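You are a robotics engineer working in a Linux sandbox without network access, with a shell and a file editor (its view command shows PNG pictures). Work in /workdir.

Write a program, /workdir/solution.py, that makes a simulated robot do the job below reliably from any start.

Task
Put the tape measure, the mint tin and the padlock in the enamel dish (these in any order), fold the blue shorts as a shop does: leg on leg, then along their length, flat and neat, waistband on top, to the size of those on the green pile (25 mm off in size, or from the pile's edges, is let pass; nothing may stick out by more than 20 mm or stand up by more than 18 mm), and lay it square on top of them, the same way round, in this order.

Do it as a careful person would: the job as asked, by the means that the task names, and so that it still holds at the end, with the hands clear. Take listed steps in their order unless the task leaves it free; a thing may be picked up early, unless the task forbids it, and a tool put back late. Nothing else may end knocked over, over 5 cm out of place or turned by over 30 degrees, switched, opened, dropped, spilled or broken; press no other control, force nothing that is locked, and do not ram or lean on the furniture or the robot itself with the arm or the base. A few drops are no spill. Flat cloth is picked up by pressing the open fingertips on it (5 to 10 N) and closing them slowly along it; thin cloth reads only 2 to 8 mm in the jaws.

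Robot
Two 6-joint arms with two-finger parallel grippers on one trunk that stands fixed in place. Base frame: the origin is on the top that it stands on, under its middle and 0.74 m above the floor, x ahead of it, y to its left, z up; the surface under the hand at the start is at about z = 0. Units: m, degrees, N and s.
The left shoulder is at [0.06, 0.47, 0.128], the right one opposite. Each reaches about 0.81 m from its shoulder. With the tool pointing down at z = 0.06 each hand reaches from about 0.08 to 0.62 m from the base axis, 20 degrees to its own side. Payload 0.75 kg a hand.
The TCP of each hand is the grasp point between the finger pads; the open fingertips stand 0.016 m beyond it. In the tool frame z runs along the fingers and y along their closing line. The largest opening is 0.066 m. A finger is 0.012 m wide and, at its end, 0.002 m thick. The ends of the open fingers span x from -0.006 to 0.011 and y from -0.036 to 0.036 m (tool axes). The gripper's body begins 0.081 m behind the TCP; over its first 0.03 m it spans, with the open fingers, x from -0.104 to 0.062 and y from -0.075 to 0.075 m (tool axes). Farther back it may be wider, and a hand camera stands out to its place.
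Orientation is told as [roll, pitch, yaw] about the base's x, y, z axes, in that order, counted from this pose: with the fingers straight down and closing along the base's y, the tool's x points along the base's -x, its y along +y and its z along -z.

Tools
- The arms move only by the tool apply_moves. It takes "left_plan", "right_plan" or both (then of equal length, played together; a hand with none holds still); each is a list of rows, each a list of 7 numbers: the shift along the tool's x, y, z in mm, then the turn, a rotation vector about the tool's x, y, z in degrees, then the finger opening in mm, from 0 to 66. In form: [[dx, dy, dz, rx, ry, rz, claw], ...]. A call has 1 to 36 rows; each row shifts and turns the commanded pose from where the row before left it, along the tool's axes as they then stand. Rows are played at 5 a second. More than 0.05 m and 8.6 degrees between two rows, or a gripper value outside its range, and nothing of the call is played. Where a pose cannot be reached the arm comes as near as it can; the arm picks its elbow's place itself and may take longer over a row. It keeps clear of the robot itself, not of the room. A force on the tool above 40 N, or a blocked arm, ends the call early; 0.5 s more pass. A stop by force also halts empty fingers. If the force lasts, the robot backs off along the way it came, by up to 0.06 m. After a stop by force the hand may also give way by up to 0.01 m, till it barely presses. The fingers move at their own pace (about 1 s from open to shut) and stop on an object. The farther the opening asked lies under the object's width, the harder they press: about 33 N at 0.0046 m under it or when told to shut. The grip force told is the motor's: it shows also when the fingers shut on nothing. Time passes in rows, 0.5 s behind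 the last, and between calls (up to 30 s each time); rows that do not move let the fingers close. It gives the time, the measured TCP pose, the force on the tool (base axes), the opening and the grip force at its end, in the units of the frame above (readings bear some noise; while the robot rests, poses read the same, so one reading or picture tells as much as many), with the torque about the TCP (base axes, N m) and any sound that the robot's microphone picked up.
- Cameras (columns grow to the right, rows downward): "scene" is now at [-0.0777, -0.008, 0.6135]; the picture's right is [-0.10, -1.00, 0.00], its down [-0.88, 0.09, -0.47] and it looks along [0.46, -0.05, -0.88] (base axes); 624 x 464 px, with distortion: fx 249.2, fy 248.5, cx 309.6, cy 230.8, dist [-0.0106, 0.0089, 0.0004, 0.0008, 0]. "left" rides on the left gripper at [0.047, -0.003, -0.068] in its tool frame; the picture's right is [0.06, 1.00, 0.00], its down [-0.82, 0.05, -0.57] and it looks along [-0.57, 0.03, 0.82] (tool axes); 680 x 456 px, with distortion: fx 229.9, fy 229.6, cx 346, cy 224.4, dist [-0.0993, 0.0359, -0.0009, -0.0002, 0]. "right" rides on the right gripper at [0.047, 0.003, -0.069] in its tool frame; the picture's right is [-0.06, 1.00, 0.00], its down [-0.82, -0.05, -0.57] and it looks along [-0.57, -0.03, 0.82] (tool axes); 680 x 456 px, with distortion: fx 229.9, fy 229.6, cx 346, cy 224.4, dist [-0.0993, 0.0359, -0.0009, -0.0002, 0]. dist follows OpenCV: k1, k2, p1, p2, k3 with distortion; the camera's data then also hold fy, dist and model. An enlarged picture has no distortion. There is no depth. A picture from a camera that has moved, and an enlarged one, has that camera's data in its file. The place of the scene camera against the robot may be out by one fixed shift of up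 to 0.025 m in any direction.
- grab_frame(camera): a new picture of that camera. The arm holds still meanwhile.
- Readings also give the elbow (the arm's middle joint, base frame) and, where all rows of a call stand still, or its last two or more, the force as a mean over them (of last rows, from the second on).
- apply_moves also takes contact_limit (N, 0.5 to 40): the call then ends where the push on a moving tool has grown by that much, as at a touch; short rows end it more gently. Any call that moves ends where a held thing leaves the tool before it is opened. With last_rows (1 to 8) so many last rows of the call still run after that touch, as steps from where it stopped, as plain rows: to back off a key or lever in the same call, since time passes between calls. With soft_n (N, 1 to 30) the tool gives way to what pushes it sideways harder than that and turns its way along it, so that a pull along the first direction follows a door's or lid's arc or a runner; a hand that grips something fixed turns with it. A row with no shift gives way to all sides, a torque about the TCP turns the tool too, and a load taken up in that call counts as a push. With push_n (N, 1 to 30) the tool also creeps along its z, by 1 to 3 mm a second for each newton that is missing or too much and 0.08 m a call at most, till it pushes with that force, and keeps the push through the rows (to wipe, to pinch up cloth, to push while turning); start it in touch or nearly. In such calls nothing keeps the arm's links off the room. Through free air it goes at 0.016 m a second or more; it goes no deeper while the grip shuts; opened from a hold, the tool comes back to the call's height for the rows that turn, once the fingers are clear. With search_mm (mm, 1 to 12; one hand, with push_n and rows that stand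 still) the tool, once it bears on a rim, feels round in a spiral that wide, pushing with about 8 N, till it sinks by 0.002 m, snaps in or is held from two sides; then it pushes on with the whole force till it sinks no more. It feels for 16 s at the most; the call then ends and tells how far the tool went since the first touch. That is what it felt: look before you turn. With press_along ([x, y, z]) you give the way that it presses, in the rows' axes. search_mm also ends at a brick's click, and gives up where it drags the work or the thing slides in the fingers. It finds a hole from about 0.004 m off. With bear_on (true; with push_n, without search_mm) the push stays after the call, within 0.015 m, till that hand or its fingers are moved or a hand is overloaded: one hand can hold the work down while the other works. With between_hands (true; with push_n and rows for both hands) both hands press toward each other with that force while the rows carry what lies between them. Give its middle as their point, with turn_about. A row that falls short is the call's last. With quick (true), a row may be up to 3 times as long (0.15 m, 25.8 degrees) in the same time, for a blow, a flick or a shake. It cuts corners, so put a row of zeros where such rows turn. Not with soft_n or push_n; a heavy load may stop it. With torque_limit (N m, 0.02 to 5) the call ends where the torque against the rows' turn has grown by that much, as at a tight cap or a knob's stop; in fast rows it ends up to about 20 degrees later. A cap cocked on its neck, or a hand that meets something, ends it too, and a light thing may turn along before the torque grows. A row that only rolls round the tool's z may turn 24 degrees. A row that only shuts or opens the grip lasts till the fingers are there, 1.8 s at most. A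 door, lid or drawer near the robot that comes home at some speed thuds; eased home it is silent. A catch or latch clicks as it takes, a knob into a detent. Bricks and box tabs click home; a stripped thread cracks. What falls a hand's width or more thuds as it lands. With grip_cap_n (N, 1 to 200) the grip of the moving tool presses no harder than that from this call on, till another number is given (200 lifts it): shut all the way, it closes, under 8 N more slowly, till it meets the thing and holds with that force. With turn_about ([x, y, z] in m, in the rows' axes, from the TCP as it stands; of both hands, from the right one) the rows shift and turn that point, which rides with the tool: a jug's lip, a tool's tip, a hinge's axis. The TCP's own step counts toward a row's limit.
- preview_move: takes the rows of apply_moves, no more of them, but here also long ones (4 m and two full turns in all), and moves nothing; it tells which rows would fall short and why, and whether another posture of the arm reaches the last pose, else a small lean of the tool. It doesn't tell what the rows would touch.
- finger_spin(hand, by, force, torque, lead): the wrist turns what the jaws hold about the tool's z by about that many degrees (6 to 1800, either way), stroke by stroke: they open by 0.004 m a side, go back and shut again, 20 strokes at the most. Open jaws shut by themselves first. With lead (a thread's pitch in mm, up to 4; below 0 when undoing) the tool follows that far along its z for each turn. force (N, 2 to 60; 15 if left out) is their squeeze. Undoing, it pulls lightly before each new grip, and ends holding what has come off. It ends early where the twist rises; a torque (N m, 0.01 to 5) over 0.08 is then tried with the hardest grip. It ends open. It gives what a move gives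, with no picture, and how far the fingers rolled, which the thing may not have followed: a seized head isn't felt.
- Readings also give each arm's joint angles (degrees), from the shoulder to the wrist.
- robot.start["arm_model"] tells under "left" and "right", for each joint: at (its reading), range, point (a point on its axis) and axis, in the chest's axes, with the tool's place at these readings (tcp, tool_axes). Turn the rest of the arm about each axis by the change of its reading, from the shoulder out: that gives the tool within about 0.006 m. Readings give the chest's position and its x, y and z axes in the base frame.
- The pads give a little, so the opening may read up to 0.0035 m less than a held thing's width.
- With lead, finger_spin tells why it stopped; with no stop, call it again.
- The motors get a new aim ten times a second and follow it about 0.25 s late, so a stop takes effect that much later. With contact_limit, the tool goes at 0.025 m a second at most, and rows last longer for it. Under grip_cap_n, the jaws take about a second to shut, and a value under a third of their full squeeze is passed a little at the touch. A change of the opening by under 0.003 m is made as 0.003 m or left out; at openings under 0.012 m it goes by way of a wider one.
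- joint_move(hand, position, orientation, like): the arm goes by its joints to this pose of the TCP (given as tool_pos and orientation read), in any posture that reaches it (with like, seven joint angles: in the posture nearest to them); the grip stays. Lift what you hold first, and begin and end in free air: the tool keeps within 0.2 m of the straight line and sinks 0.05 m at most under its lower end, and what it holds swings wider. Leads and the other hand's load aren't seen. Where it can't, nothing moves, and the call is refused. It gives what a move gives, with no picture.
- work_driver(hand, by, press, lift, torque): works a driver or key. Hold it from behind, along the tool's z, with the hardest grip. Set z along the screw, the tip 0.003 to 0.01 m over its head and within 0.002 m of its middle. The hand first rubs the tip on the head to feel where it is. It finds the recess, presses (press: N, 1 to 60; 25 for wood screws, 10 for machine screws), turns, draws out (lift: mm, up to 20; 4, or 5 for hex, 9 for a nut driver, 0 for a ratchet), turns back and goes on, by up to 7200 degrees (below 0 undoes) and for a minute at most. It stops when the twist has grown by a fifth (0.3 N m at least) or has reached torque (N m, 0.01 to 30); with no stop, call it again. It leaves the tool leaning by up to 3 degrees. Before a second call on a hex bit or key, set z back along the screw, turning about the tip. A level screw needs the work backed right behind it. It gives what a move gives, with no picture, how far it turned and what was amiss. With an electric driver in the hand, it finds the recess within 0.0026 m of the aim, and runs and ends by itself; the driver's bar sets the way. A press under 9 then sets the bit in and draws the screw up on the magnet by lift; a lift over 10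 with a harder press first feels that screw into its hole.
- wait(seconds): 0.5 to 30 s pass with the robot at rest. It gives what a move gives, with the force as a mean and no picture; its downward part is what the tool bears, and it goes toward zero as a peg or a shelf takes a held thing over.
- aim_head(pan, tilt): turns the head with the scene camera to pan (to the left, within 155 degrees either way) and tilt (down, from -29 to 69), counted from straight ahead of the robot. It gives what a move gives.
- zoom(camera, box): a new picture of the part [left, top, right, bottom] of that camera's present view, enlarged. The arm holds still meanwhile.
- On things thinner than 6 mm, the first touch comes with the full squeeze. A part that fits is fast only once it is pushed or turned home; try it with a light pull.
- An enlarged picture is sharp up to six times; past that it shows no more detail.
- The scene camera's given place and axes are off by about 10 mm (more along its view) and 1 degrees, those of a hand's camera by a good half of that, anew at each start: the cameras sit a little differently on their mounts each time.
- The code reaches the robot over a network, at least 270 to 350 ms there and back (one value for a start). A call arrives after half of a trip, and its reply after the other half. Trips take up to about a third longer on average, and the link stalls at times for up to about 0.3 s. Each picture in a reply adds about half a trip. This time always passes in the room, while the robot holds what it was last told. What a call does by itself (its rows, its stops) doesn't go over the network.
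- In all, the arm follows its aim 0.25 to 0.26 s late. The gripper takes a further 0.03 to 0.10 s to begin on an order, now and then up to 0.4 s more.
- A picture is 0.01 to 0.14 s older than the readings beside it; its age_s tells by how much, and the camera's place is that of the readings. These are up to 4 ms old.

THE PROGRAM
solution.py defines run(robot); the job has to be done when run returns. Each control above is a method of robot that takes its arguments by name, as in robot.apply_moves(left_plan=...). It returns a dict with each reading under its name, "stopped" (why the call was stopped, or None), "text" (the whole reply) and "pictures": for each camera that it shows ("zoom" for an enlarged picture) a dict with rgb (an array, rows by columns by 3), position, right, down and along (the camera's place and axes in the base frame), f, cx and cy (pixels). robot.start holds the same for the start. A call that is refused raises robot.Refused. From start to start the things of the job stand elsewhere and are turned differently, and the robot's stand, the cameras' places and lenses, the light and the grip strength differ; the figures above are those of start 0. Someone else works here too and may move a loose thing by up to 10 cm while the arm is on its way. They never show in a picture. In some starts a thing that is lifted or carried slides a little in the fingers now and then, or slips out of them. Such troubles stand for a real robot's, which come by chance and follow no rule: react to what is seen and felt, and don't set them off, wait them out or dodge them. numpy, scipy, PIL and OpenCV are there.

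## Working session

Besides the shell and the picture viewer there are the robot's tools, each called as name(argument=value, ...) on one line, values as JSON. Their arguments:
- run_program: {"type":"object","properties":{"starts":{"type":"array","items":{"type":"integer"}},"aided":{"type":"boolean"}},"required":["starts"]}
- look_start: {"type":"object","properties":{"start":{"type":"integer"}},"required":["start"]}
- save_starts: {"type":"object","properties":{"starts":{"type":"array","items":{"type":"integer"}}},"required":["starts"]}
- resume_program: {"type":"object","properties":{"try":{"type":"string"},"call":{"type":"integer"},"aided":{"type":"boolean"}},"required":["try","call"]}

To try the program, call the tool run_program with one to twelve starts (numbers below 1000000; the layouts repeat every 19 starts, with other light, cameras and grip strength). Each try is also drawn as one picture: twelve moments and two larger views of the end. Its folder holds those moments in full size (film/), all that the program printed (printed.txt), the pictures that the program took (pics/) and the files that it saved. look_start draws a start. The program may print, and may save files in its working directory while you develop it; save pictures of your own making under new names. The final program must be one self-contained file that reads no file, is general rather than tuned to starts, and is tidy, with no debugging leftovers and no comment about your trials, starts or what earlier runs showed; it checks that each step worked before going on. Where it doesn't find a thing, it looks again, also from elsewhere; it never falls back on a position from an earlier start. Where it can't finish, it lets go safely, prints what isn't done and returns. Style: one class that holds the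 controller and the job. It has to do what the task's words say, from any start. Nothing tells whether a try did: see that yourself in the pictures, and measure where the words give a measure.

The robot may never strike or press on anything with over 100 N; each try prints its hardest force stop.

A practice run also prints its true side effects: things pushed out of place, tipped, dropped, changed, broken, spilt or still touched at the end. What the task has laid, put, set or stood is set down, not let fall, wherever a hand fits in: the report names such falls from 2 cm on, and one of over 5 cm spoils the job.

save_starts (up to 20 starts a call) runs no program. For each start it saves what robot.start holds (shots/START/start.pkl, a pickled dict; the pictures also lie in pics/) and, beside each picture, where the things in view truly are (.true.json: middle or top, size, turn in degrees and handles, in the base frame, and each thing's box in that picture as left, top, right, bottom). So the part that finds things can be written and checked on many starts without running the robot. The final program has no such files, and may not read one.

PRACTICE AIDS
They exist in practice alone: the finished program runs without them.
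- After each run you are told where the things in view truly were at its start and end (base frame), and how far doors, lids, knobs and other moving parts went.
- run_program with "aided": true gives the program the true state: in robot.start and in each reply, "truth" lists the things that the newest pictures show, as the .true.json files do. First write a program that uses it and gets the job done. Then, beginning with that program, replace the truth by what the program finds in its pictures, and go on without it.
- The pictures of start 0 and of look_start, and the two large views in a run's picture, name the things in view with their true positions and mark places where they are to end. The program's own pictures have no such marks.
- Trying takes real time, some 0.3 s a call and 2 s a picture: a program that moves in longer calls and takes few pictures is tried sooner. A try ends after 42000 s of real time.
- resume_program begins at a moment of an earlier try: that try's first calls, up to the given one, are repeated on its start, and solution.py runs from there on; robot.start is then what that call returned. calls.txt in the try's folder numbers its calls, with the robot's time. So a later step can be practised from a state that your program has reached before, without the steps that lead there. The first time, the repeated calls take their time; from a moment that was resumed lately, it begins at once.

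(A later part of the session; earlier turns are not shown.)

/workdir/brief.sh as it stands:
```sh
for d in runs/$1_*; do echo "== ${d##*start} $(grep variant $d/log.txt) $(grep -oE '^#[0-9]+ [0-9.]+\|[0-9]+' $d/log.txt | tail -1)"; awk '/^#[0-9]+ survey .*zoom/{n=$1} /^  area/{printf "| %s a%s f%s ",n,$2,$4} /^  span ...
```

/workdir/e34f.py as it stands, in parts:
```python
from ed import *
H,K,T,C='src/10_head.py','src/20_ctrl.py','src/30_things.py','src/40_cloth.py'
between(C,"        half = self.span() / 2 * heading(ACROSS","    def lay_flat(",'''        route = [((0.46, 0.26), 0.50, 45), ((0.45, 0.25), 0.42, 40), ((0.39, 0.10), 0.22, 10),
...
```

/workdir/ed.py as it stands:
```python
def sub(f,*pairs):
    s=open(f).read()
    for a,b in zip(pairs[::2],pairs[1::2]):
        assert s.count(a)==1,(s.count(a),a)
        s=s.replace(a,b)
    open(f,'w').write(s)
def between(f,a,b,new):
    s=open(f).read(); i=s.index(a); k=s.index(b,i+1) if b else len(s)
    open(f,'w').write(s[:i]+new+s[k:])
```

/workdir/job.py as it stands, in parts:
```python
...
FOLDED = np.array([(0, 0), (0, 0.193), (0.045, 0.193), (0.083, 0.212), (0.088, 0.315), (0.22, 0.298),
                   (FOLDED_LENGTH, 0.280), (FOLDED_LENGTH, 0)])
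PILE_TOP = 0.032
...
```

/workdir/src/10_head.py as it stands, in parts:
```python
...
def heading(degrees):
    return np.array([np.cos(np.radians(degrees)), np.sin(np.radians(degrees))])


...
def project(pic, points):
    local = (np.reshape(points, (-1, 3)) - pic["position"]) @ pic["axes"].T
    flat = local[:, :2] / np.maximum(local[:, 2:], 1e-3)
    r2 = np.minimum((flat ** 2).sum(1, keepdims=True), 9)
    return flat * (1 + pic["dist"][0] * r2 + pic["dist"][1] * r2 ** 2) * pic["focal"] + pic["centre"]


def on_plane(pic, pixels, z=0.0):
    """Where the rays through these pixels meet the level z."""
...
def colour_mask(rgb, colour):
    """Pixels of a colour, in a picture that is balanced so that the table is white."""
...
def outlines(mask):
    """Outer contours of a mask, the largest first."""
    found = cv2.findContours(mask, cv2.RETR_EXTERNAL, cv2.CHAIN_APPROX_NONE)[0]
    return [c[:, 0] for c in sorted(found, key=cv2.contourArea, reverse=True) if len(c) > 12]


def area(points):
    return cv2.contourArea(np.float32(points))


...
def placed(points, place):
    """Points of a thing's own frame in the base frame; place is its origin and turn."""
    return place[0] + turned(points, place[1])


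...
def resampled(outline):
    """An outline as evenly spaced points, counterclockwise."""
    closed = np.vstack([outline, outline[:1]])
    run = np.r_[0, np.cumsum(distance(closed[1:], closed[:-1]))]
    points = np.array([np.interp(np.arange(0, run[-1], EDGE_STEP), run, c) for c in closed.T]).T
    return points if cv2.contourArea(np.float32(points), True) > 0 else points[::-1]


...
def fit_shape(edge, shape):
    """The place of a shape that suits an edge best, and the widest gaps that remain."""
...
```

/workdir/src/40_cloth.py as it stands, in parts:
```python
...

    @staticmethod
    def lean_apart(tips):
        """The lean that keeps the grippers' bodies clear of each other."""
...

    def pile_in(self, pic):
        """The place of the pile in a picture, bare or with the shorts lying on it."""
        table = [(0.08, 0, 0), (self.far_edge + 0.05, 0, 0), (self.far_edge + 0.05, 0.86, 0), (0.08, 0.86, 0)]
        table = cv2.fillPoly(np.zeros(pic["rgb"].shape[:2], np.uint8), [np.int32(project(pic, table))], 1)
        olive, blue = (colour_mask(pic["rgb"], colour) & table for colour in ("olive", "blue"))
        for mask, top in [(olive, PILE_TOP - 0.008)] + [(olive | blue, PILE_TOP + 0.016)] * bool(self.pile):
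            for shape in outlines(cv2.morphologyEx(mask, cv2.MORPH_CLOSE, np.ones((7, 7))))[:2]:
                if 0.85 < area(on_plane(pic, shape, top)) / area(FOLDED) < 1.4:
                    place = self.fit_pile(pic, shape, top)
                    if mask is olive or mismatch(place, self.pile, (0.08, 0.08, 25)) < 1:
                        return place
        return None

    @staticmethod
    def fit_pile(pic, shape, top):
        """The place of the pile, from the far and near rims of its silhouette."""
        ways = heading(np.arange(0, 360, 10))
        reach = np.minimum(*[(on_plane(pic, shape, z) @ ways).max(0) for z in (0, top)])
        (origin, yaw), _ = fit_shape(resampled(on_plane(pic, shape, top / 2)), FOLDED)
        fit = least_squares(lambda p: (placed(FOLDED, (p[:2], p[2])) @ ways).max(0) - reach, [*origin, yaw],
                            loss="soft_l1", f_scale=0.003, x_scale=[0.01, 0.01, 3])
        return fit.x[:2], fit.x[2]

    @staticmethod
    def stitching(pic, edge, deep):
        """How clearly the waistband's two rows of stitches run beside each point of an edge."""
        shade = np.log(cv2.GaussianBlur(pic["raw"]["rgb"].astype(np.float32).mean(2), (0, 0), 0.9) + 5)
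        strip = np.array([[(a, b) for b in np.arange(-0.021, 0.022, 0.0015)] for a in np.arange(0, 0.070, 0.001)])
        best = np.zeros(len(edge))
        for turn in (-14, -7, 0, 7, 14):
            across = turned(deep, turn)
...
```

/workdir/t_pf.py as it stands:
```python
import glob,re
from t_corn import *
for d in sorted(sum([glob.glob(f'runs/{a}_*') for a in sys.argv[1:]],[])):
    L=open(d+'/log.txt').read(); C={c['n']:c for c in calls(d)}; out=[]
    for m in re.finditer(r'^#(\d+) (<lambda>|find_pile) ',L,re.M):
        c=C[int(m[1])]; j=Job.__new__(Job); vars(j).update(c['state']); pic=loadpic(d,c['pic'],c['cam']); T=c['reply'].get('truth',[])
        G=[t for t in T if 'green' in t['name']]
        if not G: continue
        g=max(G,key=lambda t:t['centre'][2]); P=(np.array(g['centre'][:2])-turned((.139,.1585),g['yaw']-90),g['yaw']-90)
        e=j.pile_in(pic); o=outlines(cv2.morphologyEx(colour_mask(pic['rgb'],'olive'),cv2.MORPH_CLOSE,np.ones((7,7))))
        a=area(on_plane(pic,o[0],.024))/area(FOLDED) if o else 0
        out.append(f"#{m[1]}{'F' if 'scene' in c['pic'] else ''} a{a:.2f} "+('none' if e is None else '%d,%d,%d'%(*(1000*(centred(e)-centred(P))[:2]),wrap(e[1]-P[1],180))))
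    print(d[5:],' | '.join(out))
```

```bash
cd /workdir && export OMP_NUM_THREADS=1 && python - <<'E'
from ed import *
between('src/40_cloth.py','    def pile_in(self, pic):','    @staticmethod\n    def stitching(','''    def pile_in(self, pic):
        """The place of the pile in a picture: bare, partly covered, or with the folded shorts on it."""
        table = [(0.08, 0, 0), (self.far_edge + 0.05, 0, 0), (self.far_edge + 0.05, 0.86, 0), (0.08, 0.86, 0)]
        table = cv2.fillPoly(np.zeros(pic["rgb"].shape[:2], np.uint8), [np.int32(project(pic, table))], 1)
        olive, blue = (colour_mask(pic["rgb"], colour) & table for colour in ("olive", "blue"))
        views = [(olive, cv2.dilate(blue, np.ones((13, 13))), PILE_TOP - 0.008, 0.3)]
        if self.pile:
            views.append((olive | blue, 0 * blue, PILE_TOP + 0.016, 0.85))
        for mask, hidden, top, least in views:
            for shape in outlines(cv2.morphologyEx(mask, cv2.MORPH_CLOSE, np.ones((7, 7))))[:1]:
                if least < area(on_plane(pic, shape, top)) / area(FOLDED) < 1.3:
                    place, misfit = self.fit_pile(pic, shape, hidden, top)
                    if misfit < 0.012:
                        return place
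        return None

    def fit_pile(self, pic, shape, hidden, top):
        """The place of the pile that suits the rims of its silhouette, as far as they show, and the misfit."""
        ways, outline = heading(np.arange(0, 360, 10)), on_plane(pic, shape, top / 2)
        columns, rows = shape[(outline @ ways).argmax(0)].T
        ways = ways[:, hidden[rows, columns] == 0]
        if ways.shape[1] < 15:
            return None, np.inf
        reach = np.minimum(*[(on_plane(pic, shape, z) @ ways).max(0) for z in (0, top)])
        origin, yaw = self.pile or fit_shape(resampled(outline), FOLDED)[0]
        fit = least_squares(lambda p: (placed(FOLDED, (p[:2], p[2])) @ ways).max(0) - reach, [*origin, yaw],
                            loss="soft_l1", f_scale=0.003, x_scale=[0.01, 0.01, 3])
        return (fit.x[:2], fit.x[2]), abs(fit.fun).mean()

''')
sub('t_pf.py',"e=j.pile_in(pic);","M=[]; f=j.fit_pile; j.fit_pile=lambda *a:(lambda r:(M.append(r[1]),r)[1])(f(*a)); e=j.pile_in(pic);","""        out.append(f"#{m[1]}{'F' if 'scene' in c['pic'] else ''} a{a:.2f} \"""","""        if a<.95 or e is None or M[0]>.004: out.append(f"#{m[1]}{'F' if 'scene' in c['pic'] else ''} a{a:.2f} m{np.round(M,4)} \"""")
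E
sh build.sh && python t_pf.py 034 033; grep -n "push_pile" runs/034_start101/log.txt | cut -c1-150
```

```text
033_start76 #108 a1.03 m[0.0067] -1,0,-1 | #109 a1.03 m[0.0069] -1,1,-1 | #125 a1.02 m[0.0081] 0,0,-1 | #126F a0.97 m[0.0131 0.0261] none | #142 a1.02 m[0.0082] 0,0,-1 | #143F a0.97 m[0.0131] none | #160 a1.02 m[0.0084] 0,0,-1 | #161F a0.96 m[0.014  0.0174] none | #184 a1.03 m[0.0082] 0,0,-1 | #201 a1.03 m[0.008] 0,0,-1 | #206 a1.01 m[0.0076] 0,1,-1 | #237 a0.02 m[0.0093] 2,0,-2 | #242 a0.04 m[0.007] 1,0,-2 | #247 a0.04 m[0.007] 2,0,-2 | #252 a0.04 m[0.0068] 1,0,-3 | #257 a0.04 m[0.007] 2,-1,-3
033_start77 #73 a1.04 m[0.0057] 1,2,-1 | #74 a1.05 m[0.0057] 1,2,-1 | #90 a1.05 m[0.0062] 0,1,-1 | #108 a1.05 m[0.0061] 0,1,-1 | #130 a1.05 m[0.0061] 0,1,-1 | #143 a1.05 m[0.0061] 0,1,-1 | #156 a1.05 m[0.0061] 0,1,-1 | #172 a1.05 m[0.006] 0,1,-2 | #178 a1.05 m[0.0062] 0,1,-1 | #183 a1.04 m[0.0056] 1,-1,-1 | #188 a1.04 m[0.0054] 1,-3,0 | #193 a1.03 m[0.0056] 0,-1,-1 | #198 a1.03 m[0.0059] 1,-2,0
033_start78 #70 a1.02 m[0.0066] 0,6,-2 | #71 a1.03 m[0.0066] 0,6,-2 | #92 a1.04 m[0.0067] 1,6,-2 | #113 a1.04 m[0.0067] 1,6,-2 | #126 a1.04 m[0.0066] 1,5,-3 | #141 a1.04 m[0.0065] 1,5,-2 | #147 a1.04 m[0.0066] 1,5,-2 | #152 a1.03 m[0.0058] 0,5,-1
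033_start79 #73 a1.00 m[0.0087] 0,-2,-2 | #74 a1.00 m[0.0085] 0,-1,-2 | #90 a1.04 m[0.0072] 0,-8,-1 | #108 a1.04 m[0.0074] 0,-8,-1 | #131 a1.04 m[0.0076] 0,-9,-1 | #148 a1.04 m[0.0071] 0,-8,-1 | #153 a1.00 m[0.0076] -1,0,-1 | #196 a0.02 m[0.0101] 0,-8,-2 | #201 a0.04 m[0.0103] 0,-14,0
033_start80 #70 a0.99 m[0.0103] -1,0,-1 | #71 a0.99 m[0.0102] -1,0,-1 | #87 a1.00 m[0.0104] 0,-1,-2 | #102 a1.00 m[0.0103] 0,-1,-2 | #117 a0.99 m[0.0105] 0,-1,-2 | #129 a1.00 m[0.01] 0,-1,-2 | #145 a1.00 m[0.0102] 0,-1,-2 | #160 a1.00 m[0.0104] 0,-2,-2 | #166 a1.00 m[0.0103] 0,-1,-2 | #171 a1.00 m[0.0099] -1,0,-2
033_start82 #70 a1.03 m[0.007] -2,-2,-1 | #71 a1.03 m[0.007] -2,-2,-1 | #93 a1.06 m[0.0059] 0,-10,0 | #105 a1.06 m[0.0059] -1,-10,0 | #120 a1.06 m[0.0059] -1,-10,0 | #135 a1.06 m[0.0059] -1,-10,0 | #150 a1.06 m[0.0059] -1,-10,0 | #156 a1.06 m[0.0059] -1,-10,0 | #161 a1.05 m[0.0052] 0,-10,0
033_start83 #70 a1.02 m[0.0065] -1,0,-1 | #71 a1.02 m[0.0067] -1,0,-1 | #87 a1.04 m[0.0072] 1,-3,-1 | #108 a1.04 m[0.0074] 1,-2,-1 | #121 a1.04 m[0.0072] 1,-3,-1 | #133 a1.04 m[0.0071] 1,-3,-1 | #148 a1.04 m[0.0072] 1,-3,-1 | #163 a1.04 m[0.0072] 1,-3,-1 | #169 a1.04 m[0.007] 1,-2,-1 | #174 a1.01 m[0.0066] 0,-6,0
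033_start84 #80 a1.01 m[0.0081] 0,0,-2 | #81 a1.01 m[0.0081] 0,0,-2 | #98 a1.01 m[0.0081] 0,0,-2 | #120 a1.01 m[0.0082] 0,0,-2 | #137 a1.02 m[0.0079] 0,0,-2 | #142 a0.99 m[0.0072] -1,0,-1 | #147 a1.01 m[0.0064] -2,1,-3 | #152 a1.01 m[0.0066] -2,0,-1 | #157 a1.01 m[0.0063] -2,0,-3 | #161 a1.01 m[0.0063] -1,0,-3 | #166 a1.06 m[0.0056] -3,-4,-1
033_start86 #73 a1.01 m[0.0074] -1,4,-1 | #74 a1.01 m[0.0074] -1,4,-1 | #92 a1.05 m[0.0059] -1,4,-2 | #112 a1.00 m[0.0087] 0,4,-2 | #113F a0.92 m[0.016] none | #126 a1.05 m[0.0061] -1,4,-2 | #127F a0.93 m[0.0153 0.0283] none | #141 a1.04 m[0.0066] -1,3,-2 | #142F a0.92 m[0.016  0.0317] none | #158 a1.04 m[0.0066] -1,3,-2 | #159F a0.91 m[0.0162 0.025 ] none | #183 a1.00 m[0.0081] 0,4,-2 | #184F a0.91 m[0.0166] none | #201 a1.04 m[0.0061] -1,3,-2 | #202F a0.92 m[0.0159 0.0288] none | #207 a1.02 m[0.0057] 0,1,-3 | #238 a0.08 m[0.0035] 0,4,-3 | #243 a0.09 m[0.0054] 0,5,-2
033_start88 #70 a1.04 m[0.0047] -1,2,-2 | #71 a1.04 m[0.0047] -1,2,-2 | #87 a1.06 m[0.0055] 0,0,0 | #102 a1.07 m[0.0055] 0,0,0 | #121 a1.06 m[0.0056] 0,0,0 | #135 a1.07 m[0.0055] 0,0,0 | #151 a1.06 m[0.0057] 0,0,0 | #157 a1.06 m[0.0056] 0,0,0 | #162 a1.03 m[0.0047] 1,-2,0
033_start90 #70 a1.01 m[0.0081] -1,-3,-2 | #71 a1.01 m[0.0081] -1,-3,-2 | #90 a1.04 m[0.0067] -3,-9,0 | #106 a1.04 m[0.0067] -3,-9,-1 | #127 a1.04 m[0.0068] -3,-9,0 | #142 a1.04 m[0.0067] -2,-9,-1 | #156 a1.05 m[0.0065] -3,-8,0 | #162 a1.05 m[0.0065] -3,-8,0 | #167 a1.04 m[0.0065] -3,-7,-1
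033_start91 #70 a1.03 m[0.0058] 0,2,-2 | #71 a1.03 m[0.0056] 0,3,-2 | #90 a1.05 m[0.0061] 0,0,-1 | #91F a1.00 m[0.0097] 0,-2,-2 | #112 a1.05 m[0.0063] 0,0,-1 | #113F a1.01 m[0.0094] 0,-2,-2 | #126 a1.05 m[0.0058] 0,0,-1 | #141 a1.05 m[0.0062] 0,0,-1 | #142F a1.00 m[0.0096] 0,-2,-3 | #148 a1.05 m[0.006] 0,0,-1 | #149F a1.01 m[0.0097] 0,-1,-3 | #154 a0.99 m[0.0041] 4,-4,-2
034_start100 #73 a1.00 m[0.0105] 0,0,-2 | #74 a1.00 m[0.0106] 0,1,-2 | #86 a1.00 m[0.0104] 0,0,-2 | #104 a1.00 m[0.0104] 0,1,-2 | #126 a1.00 m[0.0106] 0,1,-2 | #144 a1.00 m[0.0105] 0,1,-2 | #149 a1.02 m[0.0063] 0,1,-1 | #154 a1.01 m[0.0066] 0,2,-1 | #185 a0.03 m[0.0061] 7,1,-5 | #190 a0.04 m[0.006] 7,1,-4 | #195 a0.04 m[0.0081] 9,0,-4
034_start101 #73 a0.99 m[0.0098] -5,-8,-1 | #74 a0.99 m[0.0101] -5,-7,-1 | #94 a1.04 m[0.0076] -4,-18,0 | #110 a1.04 m[0.0076] -4,-19,0 | #128 a1.04 m[0.0079] -4,-19,0 | #141 a1.04 m[0.0075] -4,-19,0 | #158 a1.04 m[0.0078] -4,-19,0 | #179 a1.04 m[0.0076] -4,-19,0 | #197 a1.04 m[0.0076] -4,-19,0 | #202 a1.04 m[0.0071] 0,-17,0 | #207 a1.04 m[0.0069] 0,-17,1 | #212 a1.03 m[0.0067] -3,-14,0 | #245 a0.04 m[0.0093] -6,-27,0 | #250 a0.04 m[0.0105] -4,-30,0
034_start103 #70 a1.01 m[0.0082] 0,0,-2 | #71 a1.01 m[0.0082] 0,0,-2 | #88 a1.01 m[0.0084] 0,0,-2 | #105 a1.01 m[0.0088] 0,0,-2 | #124 a1.04 m[0.0068] -2,-1,-2 | #138 a1.04 m[0.0069] -2,-1,-2 | #153 a1.04 m[0.0068] -2,-1,-2 | #174 a1.03 m[0.0072] -2,-2,-2 | #188 a1.04 m[0.007] -2,-1,-2 | #205 a1.03 m[0.0072] -2,-2,-2 | #219 a1.04 m[0.007] -2,-1,-2 | #225 a1.04 m[0.007] -2,-1,-2 | #230 a1.01 m[0.0082] 0,0,-3
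034_start104 #104 a1.03 m[0.0072] 0,0,-2 | #105 a1.03 m[0.0073] 0,0,-2 | #119 a1.03 m[0.0072] 0,0,-2 | #136 a1.03 m[0.0072] 0,1,-2 | #158 a1.03 m[0.0071] 0,1,-2 | #176 a1.03 m[0.0071] 0,1,-2 | #181 a1.05 m[0.0052] 0,-1,0 | #186 a1.02 m[0.0062] 0,0,-1 | #217 a0.06 m[0.0038] 6,4,-3 | #222 a0.11 m[0.0072] 9,7,-3
034_start106 #70 a1.02 m[0.0076] 2,2,-3 | #71 a1.02 m[0.0076] 2,2,-3 | #93 a1.04 m[0.0071] 0,0,-1 | #110 a1.04 m[0.0071] 0,0,-1 | #127 a1.04 m[0.0072] 0,0,-1 | #145 a1.04 m[0.0072] 0,0,-1 | #161 a1.04 m[0.0072] 0,0,-1 | #176 a1.04 m[0.0072] 0,0,-1 | #191 a1.04 m[0.0072] 0,0,-1 | #204 a1.04 m[0.0071] 0,0,-1 | #210 a1.04 m[0.0072] 0,0,-1 | #215 a1.03 m[0.0067] 0,0,-1
034_start108 #70 a1.05 m[0.0055] -1,6,-2 | #71 a1.04 m[0.0056] -1,5,-2 | #92 a1.05 m[0.0061] 0,5,-1 | #114 a1.05 m[0.0065] 0,6,-1 | #132 a1.05 m[0.0061] -1,5,-1 | #137 a1.03 m[0.0057] 0,3,-1 | #142 a1.01 m[0.006] -1,3,-1 | #156 a0.82 m[0.0041] 1,-1,-1 | #169 a0.77 m[0.0045] -2,-6,0 | #184 a1.09 m[0.0053] 1,3,-1 | #197 a1.09 m[0.0052] 2,3,0 | #212 a1.09 m[0.0051] 2,3,0 | #230 a1.09 m[0.005] 1,3,-1 | #236 a1.09 m[0.0051] 2,3,0 | #241 a1.07 m[0.005] 0,6,-1 | #246 a1.07 m[0.0049] 0,6,-1 | #251 a1.07 m[0.0055] 0,6,0 | #256 a1.07 m[0.0053] 0,6,-1 | #261 a1.07 m[0.0055] 0,6,0 | #266 a1.07 m[0.0054] 0,6,-1 | #271 a1.07 m[0.0054] 0,6,-1 | #276 a1.07 m[0.0053] 0,7,-1 | #281 a1.07 m[0.0055] 0,6,-1 | #286 a1.07 m[0.0052] 0,7,-1 | #291 a1.07 m[0.0051] 0,6,-1
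034_start112 #73 a1.03 m[0.0064] -1,0,-2 | #74 a1.03 m[0.0065] -1,0,-2 | #90 a1.04 m[0.0071] -2,-2,0 | #107 a1.03 m[0.0078] -1,-2,0 | #108F a0.95 m[0.0124 0.0121] none | #130 a1.04 m[0.0074] -1,-2,0 | #131F a0.96 m[0.0126] none | #149 a1.04 m[0.0071] -2,-2,0 | #154 a1.03 m[0.0059] 0,-1,-1 | #159 a1.01 m[0.0068] -1,0,0 | #190 a0.05 m[0.0094] -2,-8,-1 | #195 a0.07 m[0.0087] 0,-8,-2
034_start95 #73 a1.05 m[0.0058] -1,2,-1 | #74 a1.05 m[0.0056] -1,2,-1 | #93 a1.05 m[0.0065] 0,0,-1 | #115 a1.05 m[0.0065] 0,0,-1 | #133 a1.05 m[0.0063] 0,0,0 | #138 a1.04 m[0.0063] 0,0,-2 | #143 a1.02 m[0.006] 0,1,-1 | #176 a0.03 m[0.0072] 4,-4,-3 | #181 a0.03 m[0.0093] 3,-4,-3 | #186 a0.04 m[0.0062] 6,-1,-2
034_start96 #70 a1.02 m[0.0069] 0,1,-1 | #71F a0.99 m[0.0095] -2,0,0
034_start97 #70 a1.04 m[0.0054] 0,7,-2 | #71 a1.04 m[0.0053] 0,7,-2 | #91 a1.06 m[0.0057] 0,7,-1 | #105 a1.06 m[0.0059] 0,7,-1 | #119 a1.06 m[0.0056] 0,7,-1 | #135 a1.06 m[0.0057] 0,7,-1 | #152 a1.06 m[0.0056] 0,7,-1 | #171 a1.06 m[0.0057] 0,7,-1 | #188 a1.06 m[0.006] 0,7,-1 | #203 a1.06 m[0.0057] 0,7,-1 | #219 a1.06 m[0.0057] 0,7,-1 | #225 a1.06 m[0.0057] 0,7,-1 | #230 a1.05 m[0.0054] 0,1,-1
034_start98 #73 a1.01 m[0.0083] 0,0,-2 | #74 a1.01 m[0.0084] 0,0,-2 | #93 a1.04 m[0.0073] 0,-6,-1 | #114 a1.04 m[0.0075] 0,-6,-1 | #132 a1.04 m[0.0072] 0,-6,-1 | #137 a1.03 m[0.0062] -1,-2,-1 | #142 a1.01 m[0.0069] -1,0,-1 | #156 a0.80 m[0.0068] -1,0,-1 | #172 a1.00 m[0.0085] -1,0,0 | #190 a1.02 m[0.0088] -1,-4,0 | #207 a1.02 m[0.0088] -1,-4,0 | #222 a1.02 m[0.0088] -1,-4,0 | #228 a1.02 m[0.0088] -1,-4,0 | #233 a1.01 m[0.0078] -3,-6,-1 | #238 a1.03 m[0.0076] 0,-3,-1
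034_start99 #83 a1.02 m[0.0081] -1,3,-1 | #84 a1.02 m[0.0081] -1,3,-1 | #100 a1.04 m[0.0069] -2,3,-1 | #115 a1.04 m[0.007] -2,2,-1 | #132 a1.04 m[0.0071] -2,2,-1 | #153 a1.04 m[0.0072] -2,2,-1 | #154F a0.99 m[0.0116] -4,0,0 | #176 a1.04 m[0.0148 0.0297] none | #181 a1.03 m[0.0066] -1,2,-2 | #186 a1.02 m[0.0061] -1,0,-1 | #217 a0.06 m[0.0051] 1,-3,-3 | #222 a0.06 m[0.0045] 1,-3,-3 | #227 a0.10 m[0.0061] 1,-2,-2
77:#75 105.9|259 push_pile l p=[0.36  0.284 0.02 ] e=[-2. -1. -3.] F=[1.1, -1.8, 1.5] w=65.9 
78:#76 108.8|269 push_pile l p=[0.327 0.392 0.037] e=[-4.  4. -7.] F=[-0.4, 1.5, -2.2] w=65.9 
271:#198 396.6|5503 push_pile l p=[0.371 0.76  0.04 ] e=[ 0.  5. 17.] F=[-6.1, -0.1, 24.5] w=64.9 
272:#199 399.9|5515 push_pile l p=[0.313 0.646 0.044] e=[ 1. -8. -1.] F=[0.2, -3.6, 3.8] w=65.9 
276:#203 410.6|5543 push_pile l p=[0.351 0.652 0.042] e=[-1.  5. 19.] F=[-13.8, -1.6, 33.5] w=63.8 
277:#204 411.8|5548 push_pile l p=[0.35  0.65  0.042] e=[-78. 143.  -3.] F=[-1.9, -2.1, 2.4] w=65.9 stopped in row 2 (left hand): the force on the too
281:#208 422.7|5574 push_pile l p=[0.347 0.653 0.04 ] e=[-3.  5. 17.] F=[-11.5, 0.5, 31.4] w=64.0 
282:#209 426.2|5587 push_pile l p=[0.426 0.507 0.044] e=[-2. -2. -1.] F=[-3.4, -1.2, 6.8] w=65.7 
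328:#246 495.5|6514 push_pile l p=[0.34  0.138 0.018] e=[-2. -0. -4.] F=[0.1, -1.2, 1.0] w=65.9 
329:#247 499.1|6598 push_pile l p=[0.386 0.28  0.039] e=[-3.  5. -5.] F=[-3.0, 2.4, 0.7] w=65.9 
```

```bash
cd /workdir && grep -h "push_pile" runs/034_*/log.txt runs/033_*/log.txt | awk 'NR%1==0' | sed -E 's/^#([0-9]+) [0-9.|]+ push_pile l //' | awk '{print}' | grep -E "p=\[[^]]* 0\.0[0-4][0-9]* *\]" | cut -c1-95 | awk 'NR<=200' | python3 -c "
import sys,re
import numpy as np
R=[]
for l in sys.stdin:
    v=[float(x) for x in re.findall(r'-?\d+\.?\d*',l)[:9]]
    if v[2]-v[5]/1000<.03: R.append(v)
R=np.array(R); print(len(R)); print('ez',np.sort(R[:,5])); print('Fz',np.sort(R[:,8]))
"; sed -n '/== strip/,$p' runs/034_start100/log.txt | cut -c1-170 | head -50
```

```text
95
ez [-8. -8. -8. -7. -7. -5. -5. -5. -5. -5. -5. -5. -5. -5. -4. -4. -4. -4.
 -4. -4. -3. -3. -3. -3. -3. -3. -3. -3. -3. -3. -3. -3. -3. -3. -2. -2.
 -2. -2. -2. -2. -2. -2. -2. -2. -2. -2. -2. -2. -2. -2. -2. -2. -2. -2.
 -2. -2. -2. -2. -2. -2. -2. -2. -2. -1. -1. -1. -1. -1. -1. -1. -1. -1.
 -1. -1. -1. -0.  0.  0.  0.  0.  0.  0.  0.  0.  2.  3.  5.  6.  7. 14.
 17. 17. 17. 19. 62.]
Fz [-0.3  0.1  0.1  0.2  0.2  0.3  0.4  0.5  0.5  0.5  0.5  0.6  0.7  0.7
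  0.8  0.8  0.8  0.8  0.8  0.8  1.   1.   1.   1.   1.   1.   1.   1.1
  1.1  1.1  1.1  1.1  1.2  1.2  1.3  1.3  1.3  1.3  1.4  1.4  1.4  1.4
  1.4  1.4  1.4  1.4  1.5  1.5  1.5  1.5  1.5  1.6  1.6  1.6  1.6  1.6
  1.6  1.6  1.7  1.7  1.7  1.7  1.7  1.8  1.8  1.8  1.9  1.9  1.9  1.9
  1.9  1.9  1.9  1.9  2.   2.1  2.2  2.3  2.4  2.6  2.8  3.4  3.5  3.9
  4.8  8.5  8.6 12.1 12.4 13.4 21.7 24.5 30.5 31.4 33.5]
== strip (array([ 0.1385, -0.1857]), -1.3054157415540784) 0.012 pile (array([0.1815, 0.1871]), -8.112919564736972)
#157 288.4|3624 pinch l p=[0.418 0.071 0.019] e=[ 3.  4. -2.] F=[0.4, 0.8, 7.6] w=41.8 
#157 288.4|3624 pinch r p=[ 0.394 -0.18   0.019] e=[ 1.  0. -2.] F=[-0.7, 0.9, 2.4] w=38.8 
#158 290.2|3702 pinch l p=[0.415 0.058 0.022] e=[1. 4. 1.] F=[-5.1, 6.0, 9.2] w=5.3 
#158 290.2|3702 pinch r p=[ 0.395 -0.17   0.018] e=[ 2. -3. -3.] F=[-3.1, -5.1, 9.7] w=7.6 
#159 293.7|3847 carry l p=[0.34  0.071 0.32 ] e=[  4.  -2. -19.] F=[0.3, -1.1, -3.1] w=3.0 
#159 293.7|3847 carry r p=[ 0.317 -0.168  0.331] e=[  3.   2. -14.] F=[0.6, 0.4, -3.2] w=4.9 
#160 snap 190_zoom.png ([[0.402, 0.103, 0.145], [0.369, 0.091, 0.122], [0.318, -0.068, 0.069], [0.272, -0.038, 0.078]], [0.283, -0.204, 0.095], 0.14, 0.34)
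#161 297.8|3958 carry l p=[0.221 0.439 0.342] e=[ 3. -3. -3.] F=[-0.7, -3.6, -3.3] w=3.0 
#161 297.8|3958 carry r p=[0.178 0.195 0.325] e=[  1.   1. -14.] F=[-1.1, -7.4, -5.3] w=4.9 
#162 snap 192_zoom.png ([[0.297, 0.485, 0.189], [0.275, 0.467, 0.162], [0.196, 0.329, 0.076], [0.151, 0.351, 0.083]], [0.163, 0.186, 0.085], 0.13, 0.35)
#163 300.8|4036 carry l p=[0.289 0.431 0.189] e=[-3. -0. -2.] F=[-1.3, -2.2, -0.9] w=3.0 
#163 300.8|4036 carry r p=[0.246 0.187 0.192] e=[ -0.   1. -12.] F=[-1.1, -4.0, -2.3] w=4.6 
#164 snap 195_zoom.png ([[0.315, 0.465, 0.033], [0.273, 0.452, 0.027], [0.184, 0.323, 0.001], [0.136, 0.347, 0.002]], [0.169, 0.177, 0.004], 0.21, 0.201)
#165 304.2|4138 carry l p=[0.46  0.406 0.081] e=[-5. -1. -5.] F=[-5.6, -0.2, -0.7] w=3.0 
#165 304.2|4138 carry r p=[0.412 0.163 0.086] e=[-6.  2. -9.] F=[-1.2, -0.4, 1.5] w=3.4 
#166 snap 197_zoom.png ([[0.34, 0.462, 0.034], [0.312, 0.457, 0.034], [0.191, 0.331, 0.041], [0.19, 0.349, 0.053]], [0.169, 0.172, 0.037], 0.31, 0.096)
#167 306.2|4231 settle l p=[0.484 0.403 0.062] e=[-7. -1. -4.] F=[-6.1, -1.1, 0.3] w=3.0 
#167 306.2|4231 settle r p=[0.431 0.162 0.064] e=[-12.   6.  -8.] F=[-6.0, -5.8, 2.5] w=3.4 
#168 307.9|4340 release l p=[0.484 0.403 0.062] e=[-7. -1. -5.] F=[0.2, 0.6, -0.8] w=16.3 
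#168 307.9|4340 release r p=[0.438 0.157 0.058] e=[ -6.   1. -13.] F=[-6.5, -7.0, 0.4] w=16.3 
#169 310.0|4427 settle l p=[0.496 0.449 0.061] e=[-2. -3. -4.] F=[-4.2, -2.0, 1.3] w=16.3 
#169 310.0|4427 settle r p=[0.433 0.109 0.048] e=[ -3.  -1. -28.] F=[4.9, 5.3, -1.4] w=16.7 
#170 311.3|4430 park l p=[0.496 0.449 0.115] e=[ -2.  -3. -15.] F=[-1.5, -1.2, -2.4] w=16.3 
#170 311.3|4430 park r p=[0.433 0.11  0.097] e=[ -3.  -0. -33.] F=[0.4, 0.5, -2.2] w=16.7 
#173 overhang 205_zoom.png ([[0.357, 0.464, 0.034], [0.334, 0.459, 0.034], [0.21, 0.335, 0.043], [0.211, 0.351, 0.057]], [0.184, 0.177, 0.039], 0.32, 0.064)
== overhang [ 0.0001  0.0092  0.018  -0.015 ]
#174 320.0|4463 profile l p=[0.412 0.62  0.048] e=[-3.  2. -2.] F=[0.4, 1.1, 1.3] w=65.7 
#175 profile 207_zoom.png ([[0.357, 0.464, 0.034], [0.334, 0.459, 0.034], [0.21, 0.335, 0.043], [0.211, 0.351, 0.057]], [0.184, 0.177, 0.039], 0.32, 0.064)
#176 321.7|4472 park l p=[0.41  0.619 0.115] e=[ -4.   0. -15.] F=[-0.1, 0.2, -1.1] w=65.7 
#178 328.1|4493 profile r p=[ 0.316 -0.008  0.049] e=[-0. -4. -6.] F=[0.0, 0.6, 1.1] w=66.1 
#179 profile 211_zoom.png ([[0.357, 0.464, 0.034], [0.334, 0.459, 0.034], [0.21, 0.335, 0.043], [0.211, 0.351, 0.057]], [0.184, 0.177, 0.039], 0.32, 0.064)
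#180 329.8|4500 park r p=[ 0.314 -0.009  0.105] e=[ -2.  -5. -25.] F=[0.6, -0.2, -1.5] w=66.1 
  setback landed
#182 333.2|4514 park l p=[0.221 0.66  0.236] e=[ 1. -0. -4.] F=[1.1, 0.1, 0.2] w=65.7 
#182 333.2|4514 park r p=[ 0.3   -0.52   0.292] e=[ 0.  1. -8.] F=[0.5, -0.5, -2.5] w=66.1 
#185 <lambda> 218_zoom.png ([[0.357, 0.464, 0.034], [0.334, 0.459, 0.034], [0.21, 0.335, 0.043], [0.211, 0.351, 0.057]], [0.184, 0.177, 0.039], 0.32, 0.064)
  > plan_push [] Push(spot=array([0.172, 0.   ]), square=90, skew=0, length=0.111)
#186 340.4|4547 push_pile l p=[0.341 0.128 0.02 ] e=[-4. -3. -3.] F=[-0.4, -0.2, 1.1] w=65.7 
#187 343.7|4693 push_pile l p=[0.4   0.245 0.039] e=[-4.  5. -6.] F=[-4.0, 3.2, 0.9] w=65.7 
#188 345.1|4697 park l p=[0.403 0.243 0.113] e=[ -1.   3. -17.] F=[-0.2, 0.5, -2.2] w=65.7 
#190 <lambda> 223_zoom.png ([[0.347, 0.576, 0.034], [0.325, 0.567, 0.034], [0.227, 0.421, 0.043], [0.226, 0.437, 0.057]], [0.232, 0.261, 0.04], 0.32, 0.064)
  > plan_push [] Push(spot=array([0.1525, 0.    ]), square=90, skew=6, length=0.17099999999999999)
#191 352.8|4720 push_pile l p=[0.379 0.242 0.021] e=[-4. -2. -2.] F=[0.1, -0.2, 1.6] w=65.7 
#192 356.2|4798 push_pile l p=[0.363 0.409 0.036] e=[-5.  4. -9.] F=[-0.9, 0.4, -2.7] w=65.7 
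#193 357.6|4801 park l p=[0.364 0.408 0.118] e=[ -3.   4. -12.] F=[-0.2, -0.3, -2.3] w=65.7 
#195 <lambda> 229_zoom.png ([[0.346, 0.743, 0.034], [0.324, 0.734, 0.034], [0.221, 0.592, 0.043], [0.22, 0.608, 0.057]], [0.22, 0.432, 0.04], 0.31, 0.064)
STOP landed
#196 locate 230_zoom.png ([[0.346, 0.743, 0.034], [0.324, 0.734, 0.034], [0.221, 0.592, 0.043], [0.22, 0.608, 0.057]], [0.22, 0.432, 0.04], 0.31, 0.064)
#197 locate 231_zoom.png ([[0.346, 0.743, 0.034], [0.324, 0.734, 0.034], [0.221, 0.592, 0.043], [0.22, 0.608, 0.057]], [0.22, 0.432, 0.04], 0.31, 0.064)
```

```bash
cd /workdir && export OMP_NUM_THREADS=1 && python - <<'E'
from ed import *
between('src/40_cloth.py','        reach = np.minimum(*[(on_plane(pic, shape, z) @ ways).max(0) for z in (0, top)])','    @staticmethod\n    def stitching(','''        reach = np.minimum(*[(on_plane(pic, shape, z) @ ways).max(0) for z in (0, top)]) + 0.006
        fits = [least_squares(lambda p: (placed(FOLDED, (p[:2], p[2])) @ ways).max(0) - reach, [*origin, yaw],
                              loss="soft_l1", f_scale=0.003, x_scale=[0.01, 0.01, 3])
                for origin, yaw in filter(None, (self.pile, fit_shape(resampled(outline), FOLDED)[0]))]
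        best = min(fits, key=lambda fit: fit.cost)
        return (best.x[:2], best.x[2]), abs(best.fun).mean()

''')
sub('t_pf.py','a<.95 or e is None or M[0]>.004','.2<a<.9 or e is None or M[0]>.007')
E
sh build.sh && python t_pf.py 034 033 | grep '#'; sh brief.sh 034; python t_round.py 034 5 106:0 101:0:6
```

```text
033_start76 #126F a0.97 m[0.0074] -1,-2,-2 | #143F a0.97 m[0.0074] -2,-2,-2 | #161F a0.96 m[0.0082] -1,-1,-1
033_start86 #113F a0.92 m[0.01] 5,4,-1 | #127F a0.93 m[0.0093] 4,4,-2 | #142F a0.92 m[0.01] 4,5,-2 | #159F a0.91 m[0.0102] 6,5,-2 | #184F a0.91 m[0.0106] 5,5,-2 | #202F a0.92 m[0.0099] 4,5,-2
034_start100 #195 a0.04 m[0.0093] 9,-1,-1
034_start104 #222 a0.11 m[0.0082] 9,10,-2
034_start108 #156 a0.82 m[0.0027] 0,1,-2 | #169 a0.77 m[0.0033] -3,-2,-1
034_start95 #181 a0.03 m[0.0079] 1,-3,-1
034_start98 #156 a0.80 m[0.0032] -1,0,-1
== 100 variant 0.005 42 0.045 #193 357.6|4801
| #76 a.22 f.256 s.211 d.43 any | #88 a.39 f.247 s.507 d.35 legs | #106 a.63 f.157 s.349 d.47 waist | #128 a.95 f.022 FOLD1 | #143 a.48 f.258 | #156 a.48 f.258 == overhang [ .0001  .0092  .018  -.015 ]!- 
== 101 variant 0 50 0.075 #248 500.6|6627
| #80 a.22 f.231 s.339 d.39 any | #96 a.44 f.205 s.416 d.46 any | #112 a.45 f.179 s.539 d.47 waist | #130 a.73 f.139 s.406 d.47 legs | #143 a.71 f.137 s.446 d.43 legs | #160 a.59 f.160 s.319 d.47 waist | #181 a.91 f.025 FOLD1 | #196 a.49 f.258 | #214 a.49 f.258 == overhang [ .0098  .0242  .0006 -.0277]!- 
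== 103 variant 0 42 0.075 #228 479.8|7323
| #73 a.21 f.263 s.497 d.37 any | #90 a.58 f.165 s.351 d.47 across | #111 a.58 f.125 s.363 d.47 !cloth-slipped | #126 a.29 f.204 s.420 d.29 any | #140 a.50 f.187 s.533 d.42 any | #155 a.64 f.151 s.353 d.47 waist | #176 a.93 f.016 s.358 d.47 across | #190 a.56 f.157 s.359 d.47 waist | #207 a.94 f.020 s.353 d.47 across | #221 a.55 f.154 !- 
== 104 variant 0.005 50 0.045 #220 379.4|4822
| #107 a.21 f.262 s.240 d.39 any | #121 a.37 f.238 s.516 d.35 legs | #138 a.58 f.170 s.331 d.47 waist | #160 a.95 f.022 FOLD1 | #175 a.50 f.247 | #188 a.51 f.248 == overhang [ .0013 -.0022  .0196  .0083]!- 
== 106 variant 0 42 0.045 #213 447.7|7428
| #77 a.22 f.228 s.352 d.39 any | #95 a.47 f.192 s.528 d.47 any | #112 a.52 f.151 s.482 d.37 any | #129 a.44 f.186 s.531 d.44 any | #147 a.47 f.199 s.392 d.39 any | #163 a.45 f.181 s.407 d.42 any | #178 a.44 f.179 s.279 d.40 legs | #193 a.43 f.239 !cloth-slipped | #206 a.43 f.231 !- 
== 108 variant 0 50 0.075 #296 623.7|8042
| #77 a.22 f.237 s.495 d.35 any | #94 a.59 f.162 s.333 d.47 waist | #116 a.94 f.017 FOLD1 | #131 a.49 f.256 | #144 a.49 f.256 !arm-fell | #162 a.16 f.229 !cloth-slipped | #175 a.17 f.250 !- None | #186 a.21 f.249 s.286 d.47 any | #199 a.47 f.228 s.534 d.43 any | #214 a.59 f.171 s.342 d.47 !cloth-slipped | #232 a.80 f.049 !- !pile-could 
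== 112 variant 0.005 42 0.075 #193 339.7|4326
| #80 a.22 f.259 s.233 d.40 any | #92 a.38 f.230 s.519 d.32 legs | #110 a.63 f.167 s.342 d.47 waist | #133 a.95 f.018 FOLD1 | #148 a.48 f.256 | #161 a.48 f.256 == overhang [-.0064  .0053  .0065 -.0243]!- 
== 95 variant 0 50 0.045 #184 359.6|4708
| #80 a.22 f.257 s.507 d.39 any | #95 a.60 f.159 s.336 d.47 waist | #117 a.95 f.022 FOLD1 | #132 a.48 f.261 | #145 a.48 f.261 == overhang [ .0096  .0038  .0174 -.0189]!- 
== 96 variant 0 42 0.045 #72 94.4|245
!green-pile 
== 97 variant 0.005 50 0.075 #228 464.7|7869
| #77 a.22 f.234 s.348 d.38 any | #93 a.44 f.200 s.391 d.47 any | #107 a.47 f.165 s.409 d.36 any | #121 a.39 f.191 s.357 d.47 any | #137 a.63 f.231 s.531 d.37 legs | #154 a.57 f.162 s.359 d.47 across | #173 a.58 f.155 s.355 d.47 waist | #190 a.94 f.017 !cloth-slipped | #205 a.29 f.202 s.495 d.33 any | #221 a.53 f.175 !- 
== 98 variant 0 42 0.075 #236 492.3|7717
| #80 a.22 f.254 s.515 d.43 any | #95 a.57 f.164 s.305 d.47 waist | #116 a.94 f.022 FOLD1 | #131 a.48 f.255 | #144 a.48 f.255 !arm-fell | #162 a.16 f.242 s.232 d.27 any | #178 a.33 f.254 s.271 d.26 legs | #192 a.35 f.236 s.498 d.24 any | #209 a.36 f.221 s.530 d.20 legs | #224 a.36 f.244 !- 
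== 99 variant 0 50 0.045 #225 418.6|5349
| #90 a.22 f.254 s.210 d.45 any | #102 a.40 f.246 s.341 d.27 legs | #117 a.42 f.222 s.538 d.29 legs | #134 a.64 f.161 s.348 d.47 waist | #160 a.95 f.026 FOLD1 | #175 a.47 f.254 | #188 a.47 f.253 == overhang [-.01    .0075  .005  -.0205]!- 
```

View /workdir/v/a.png

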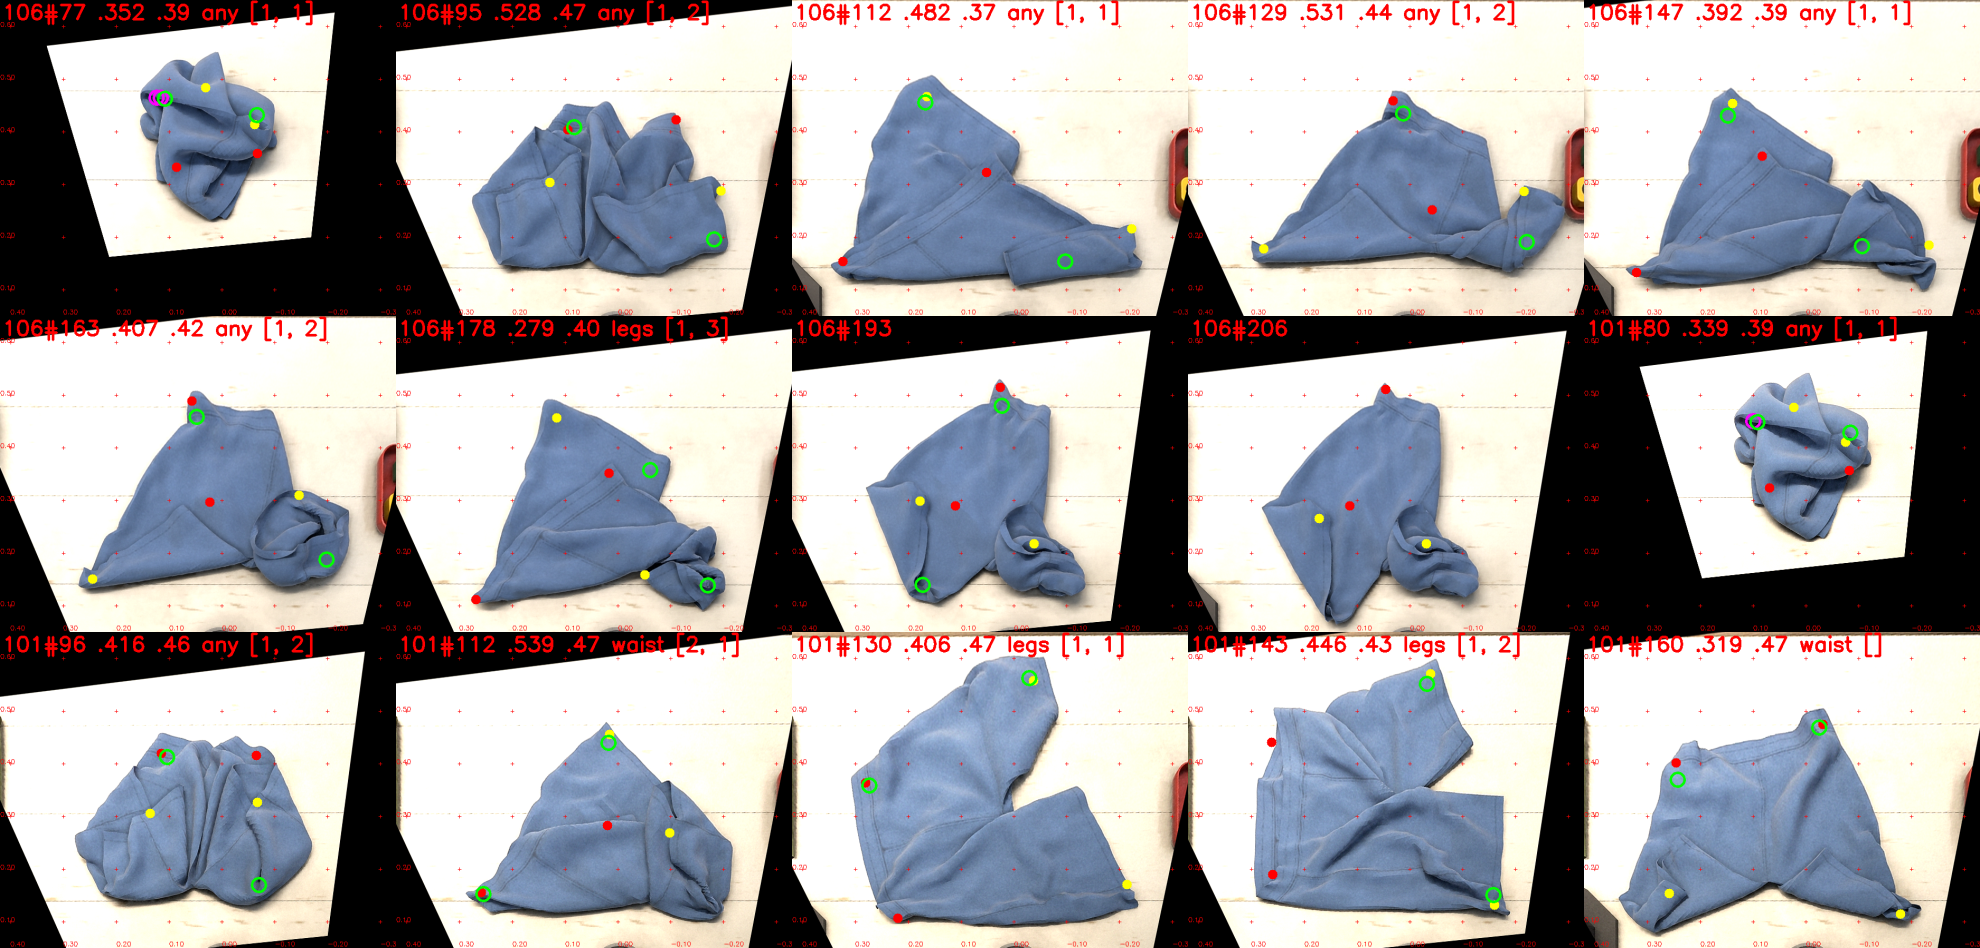

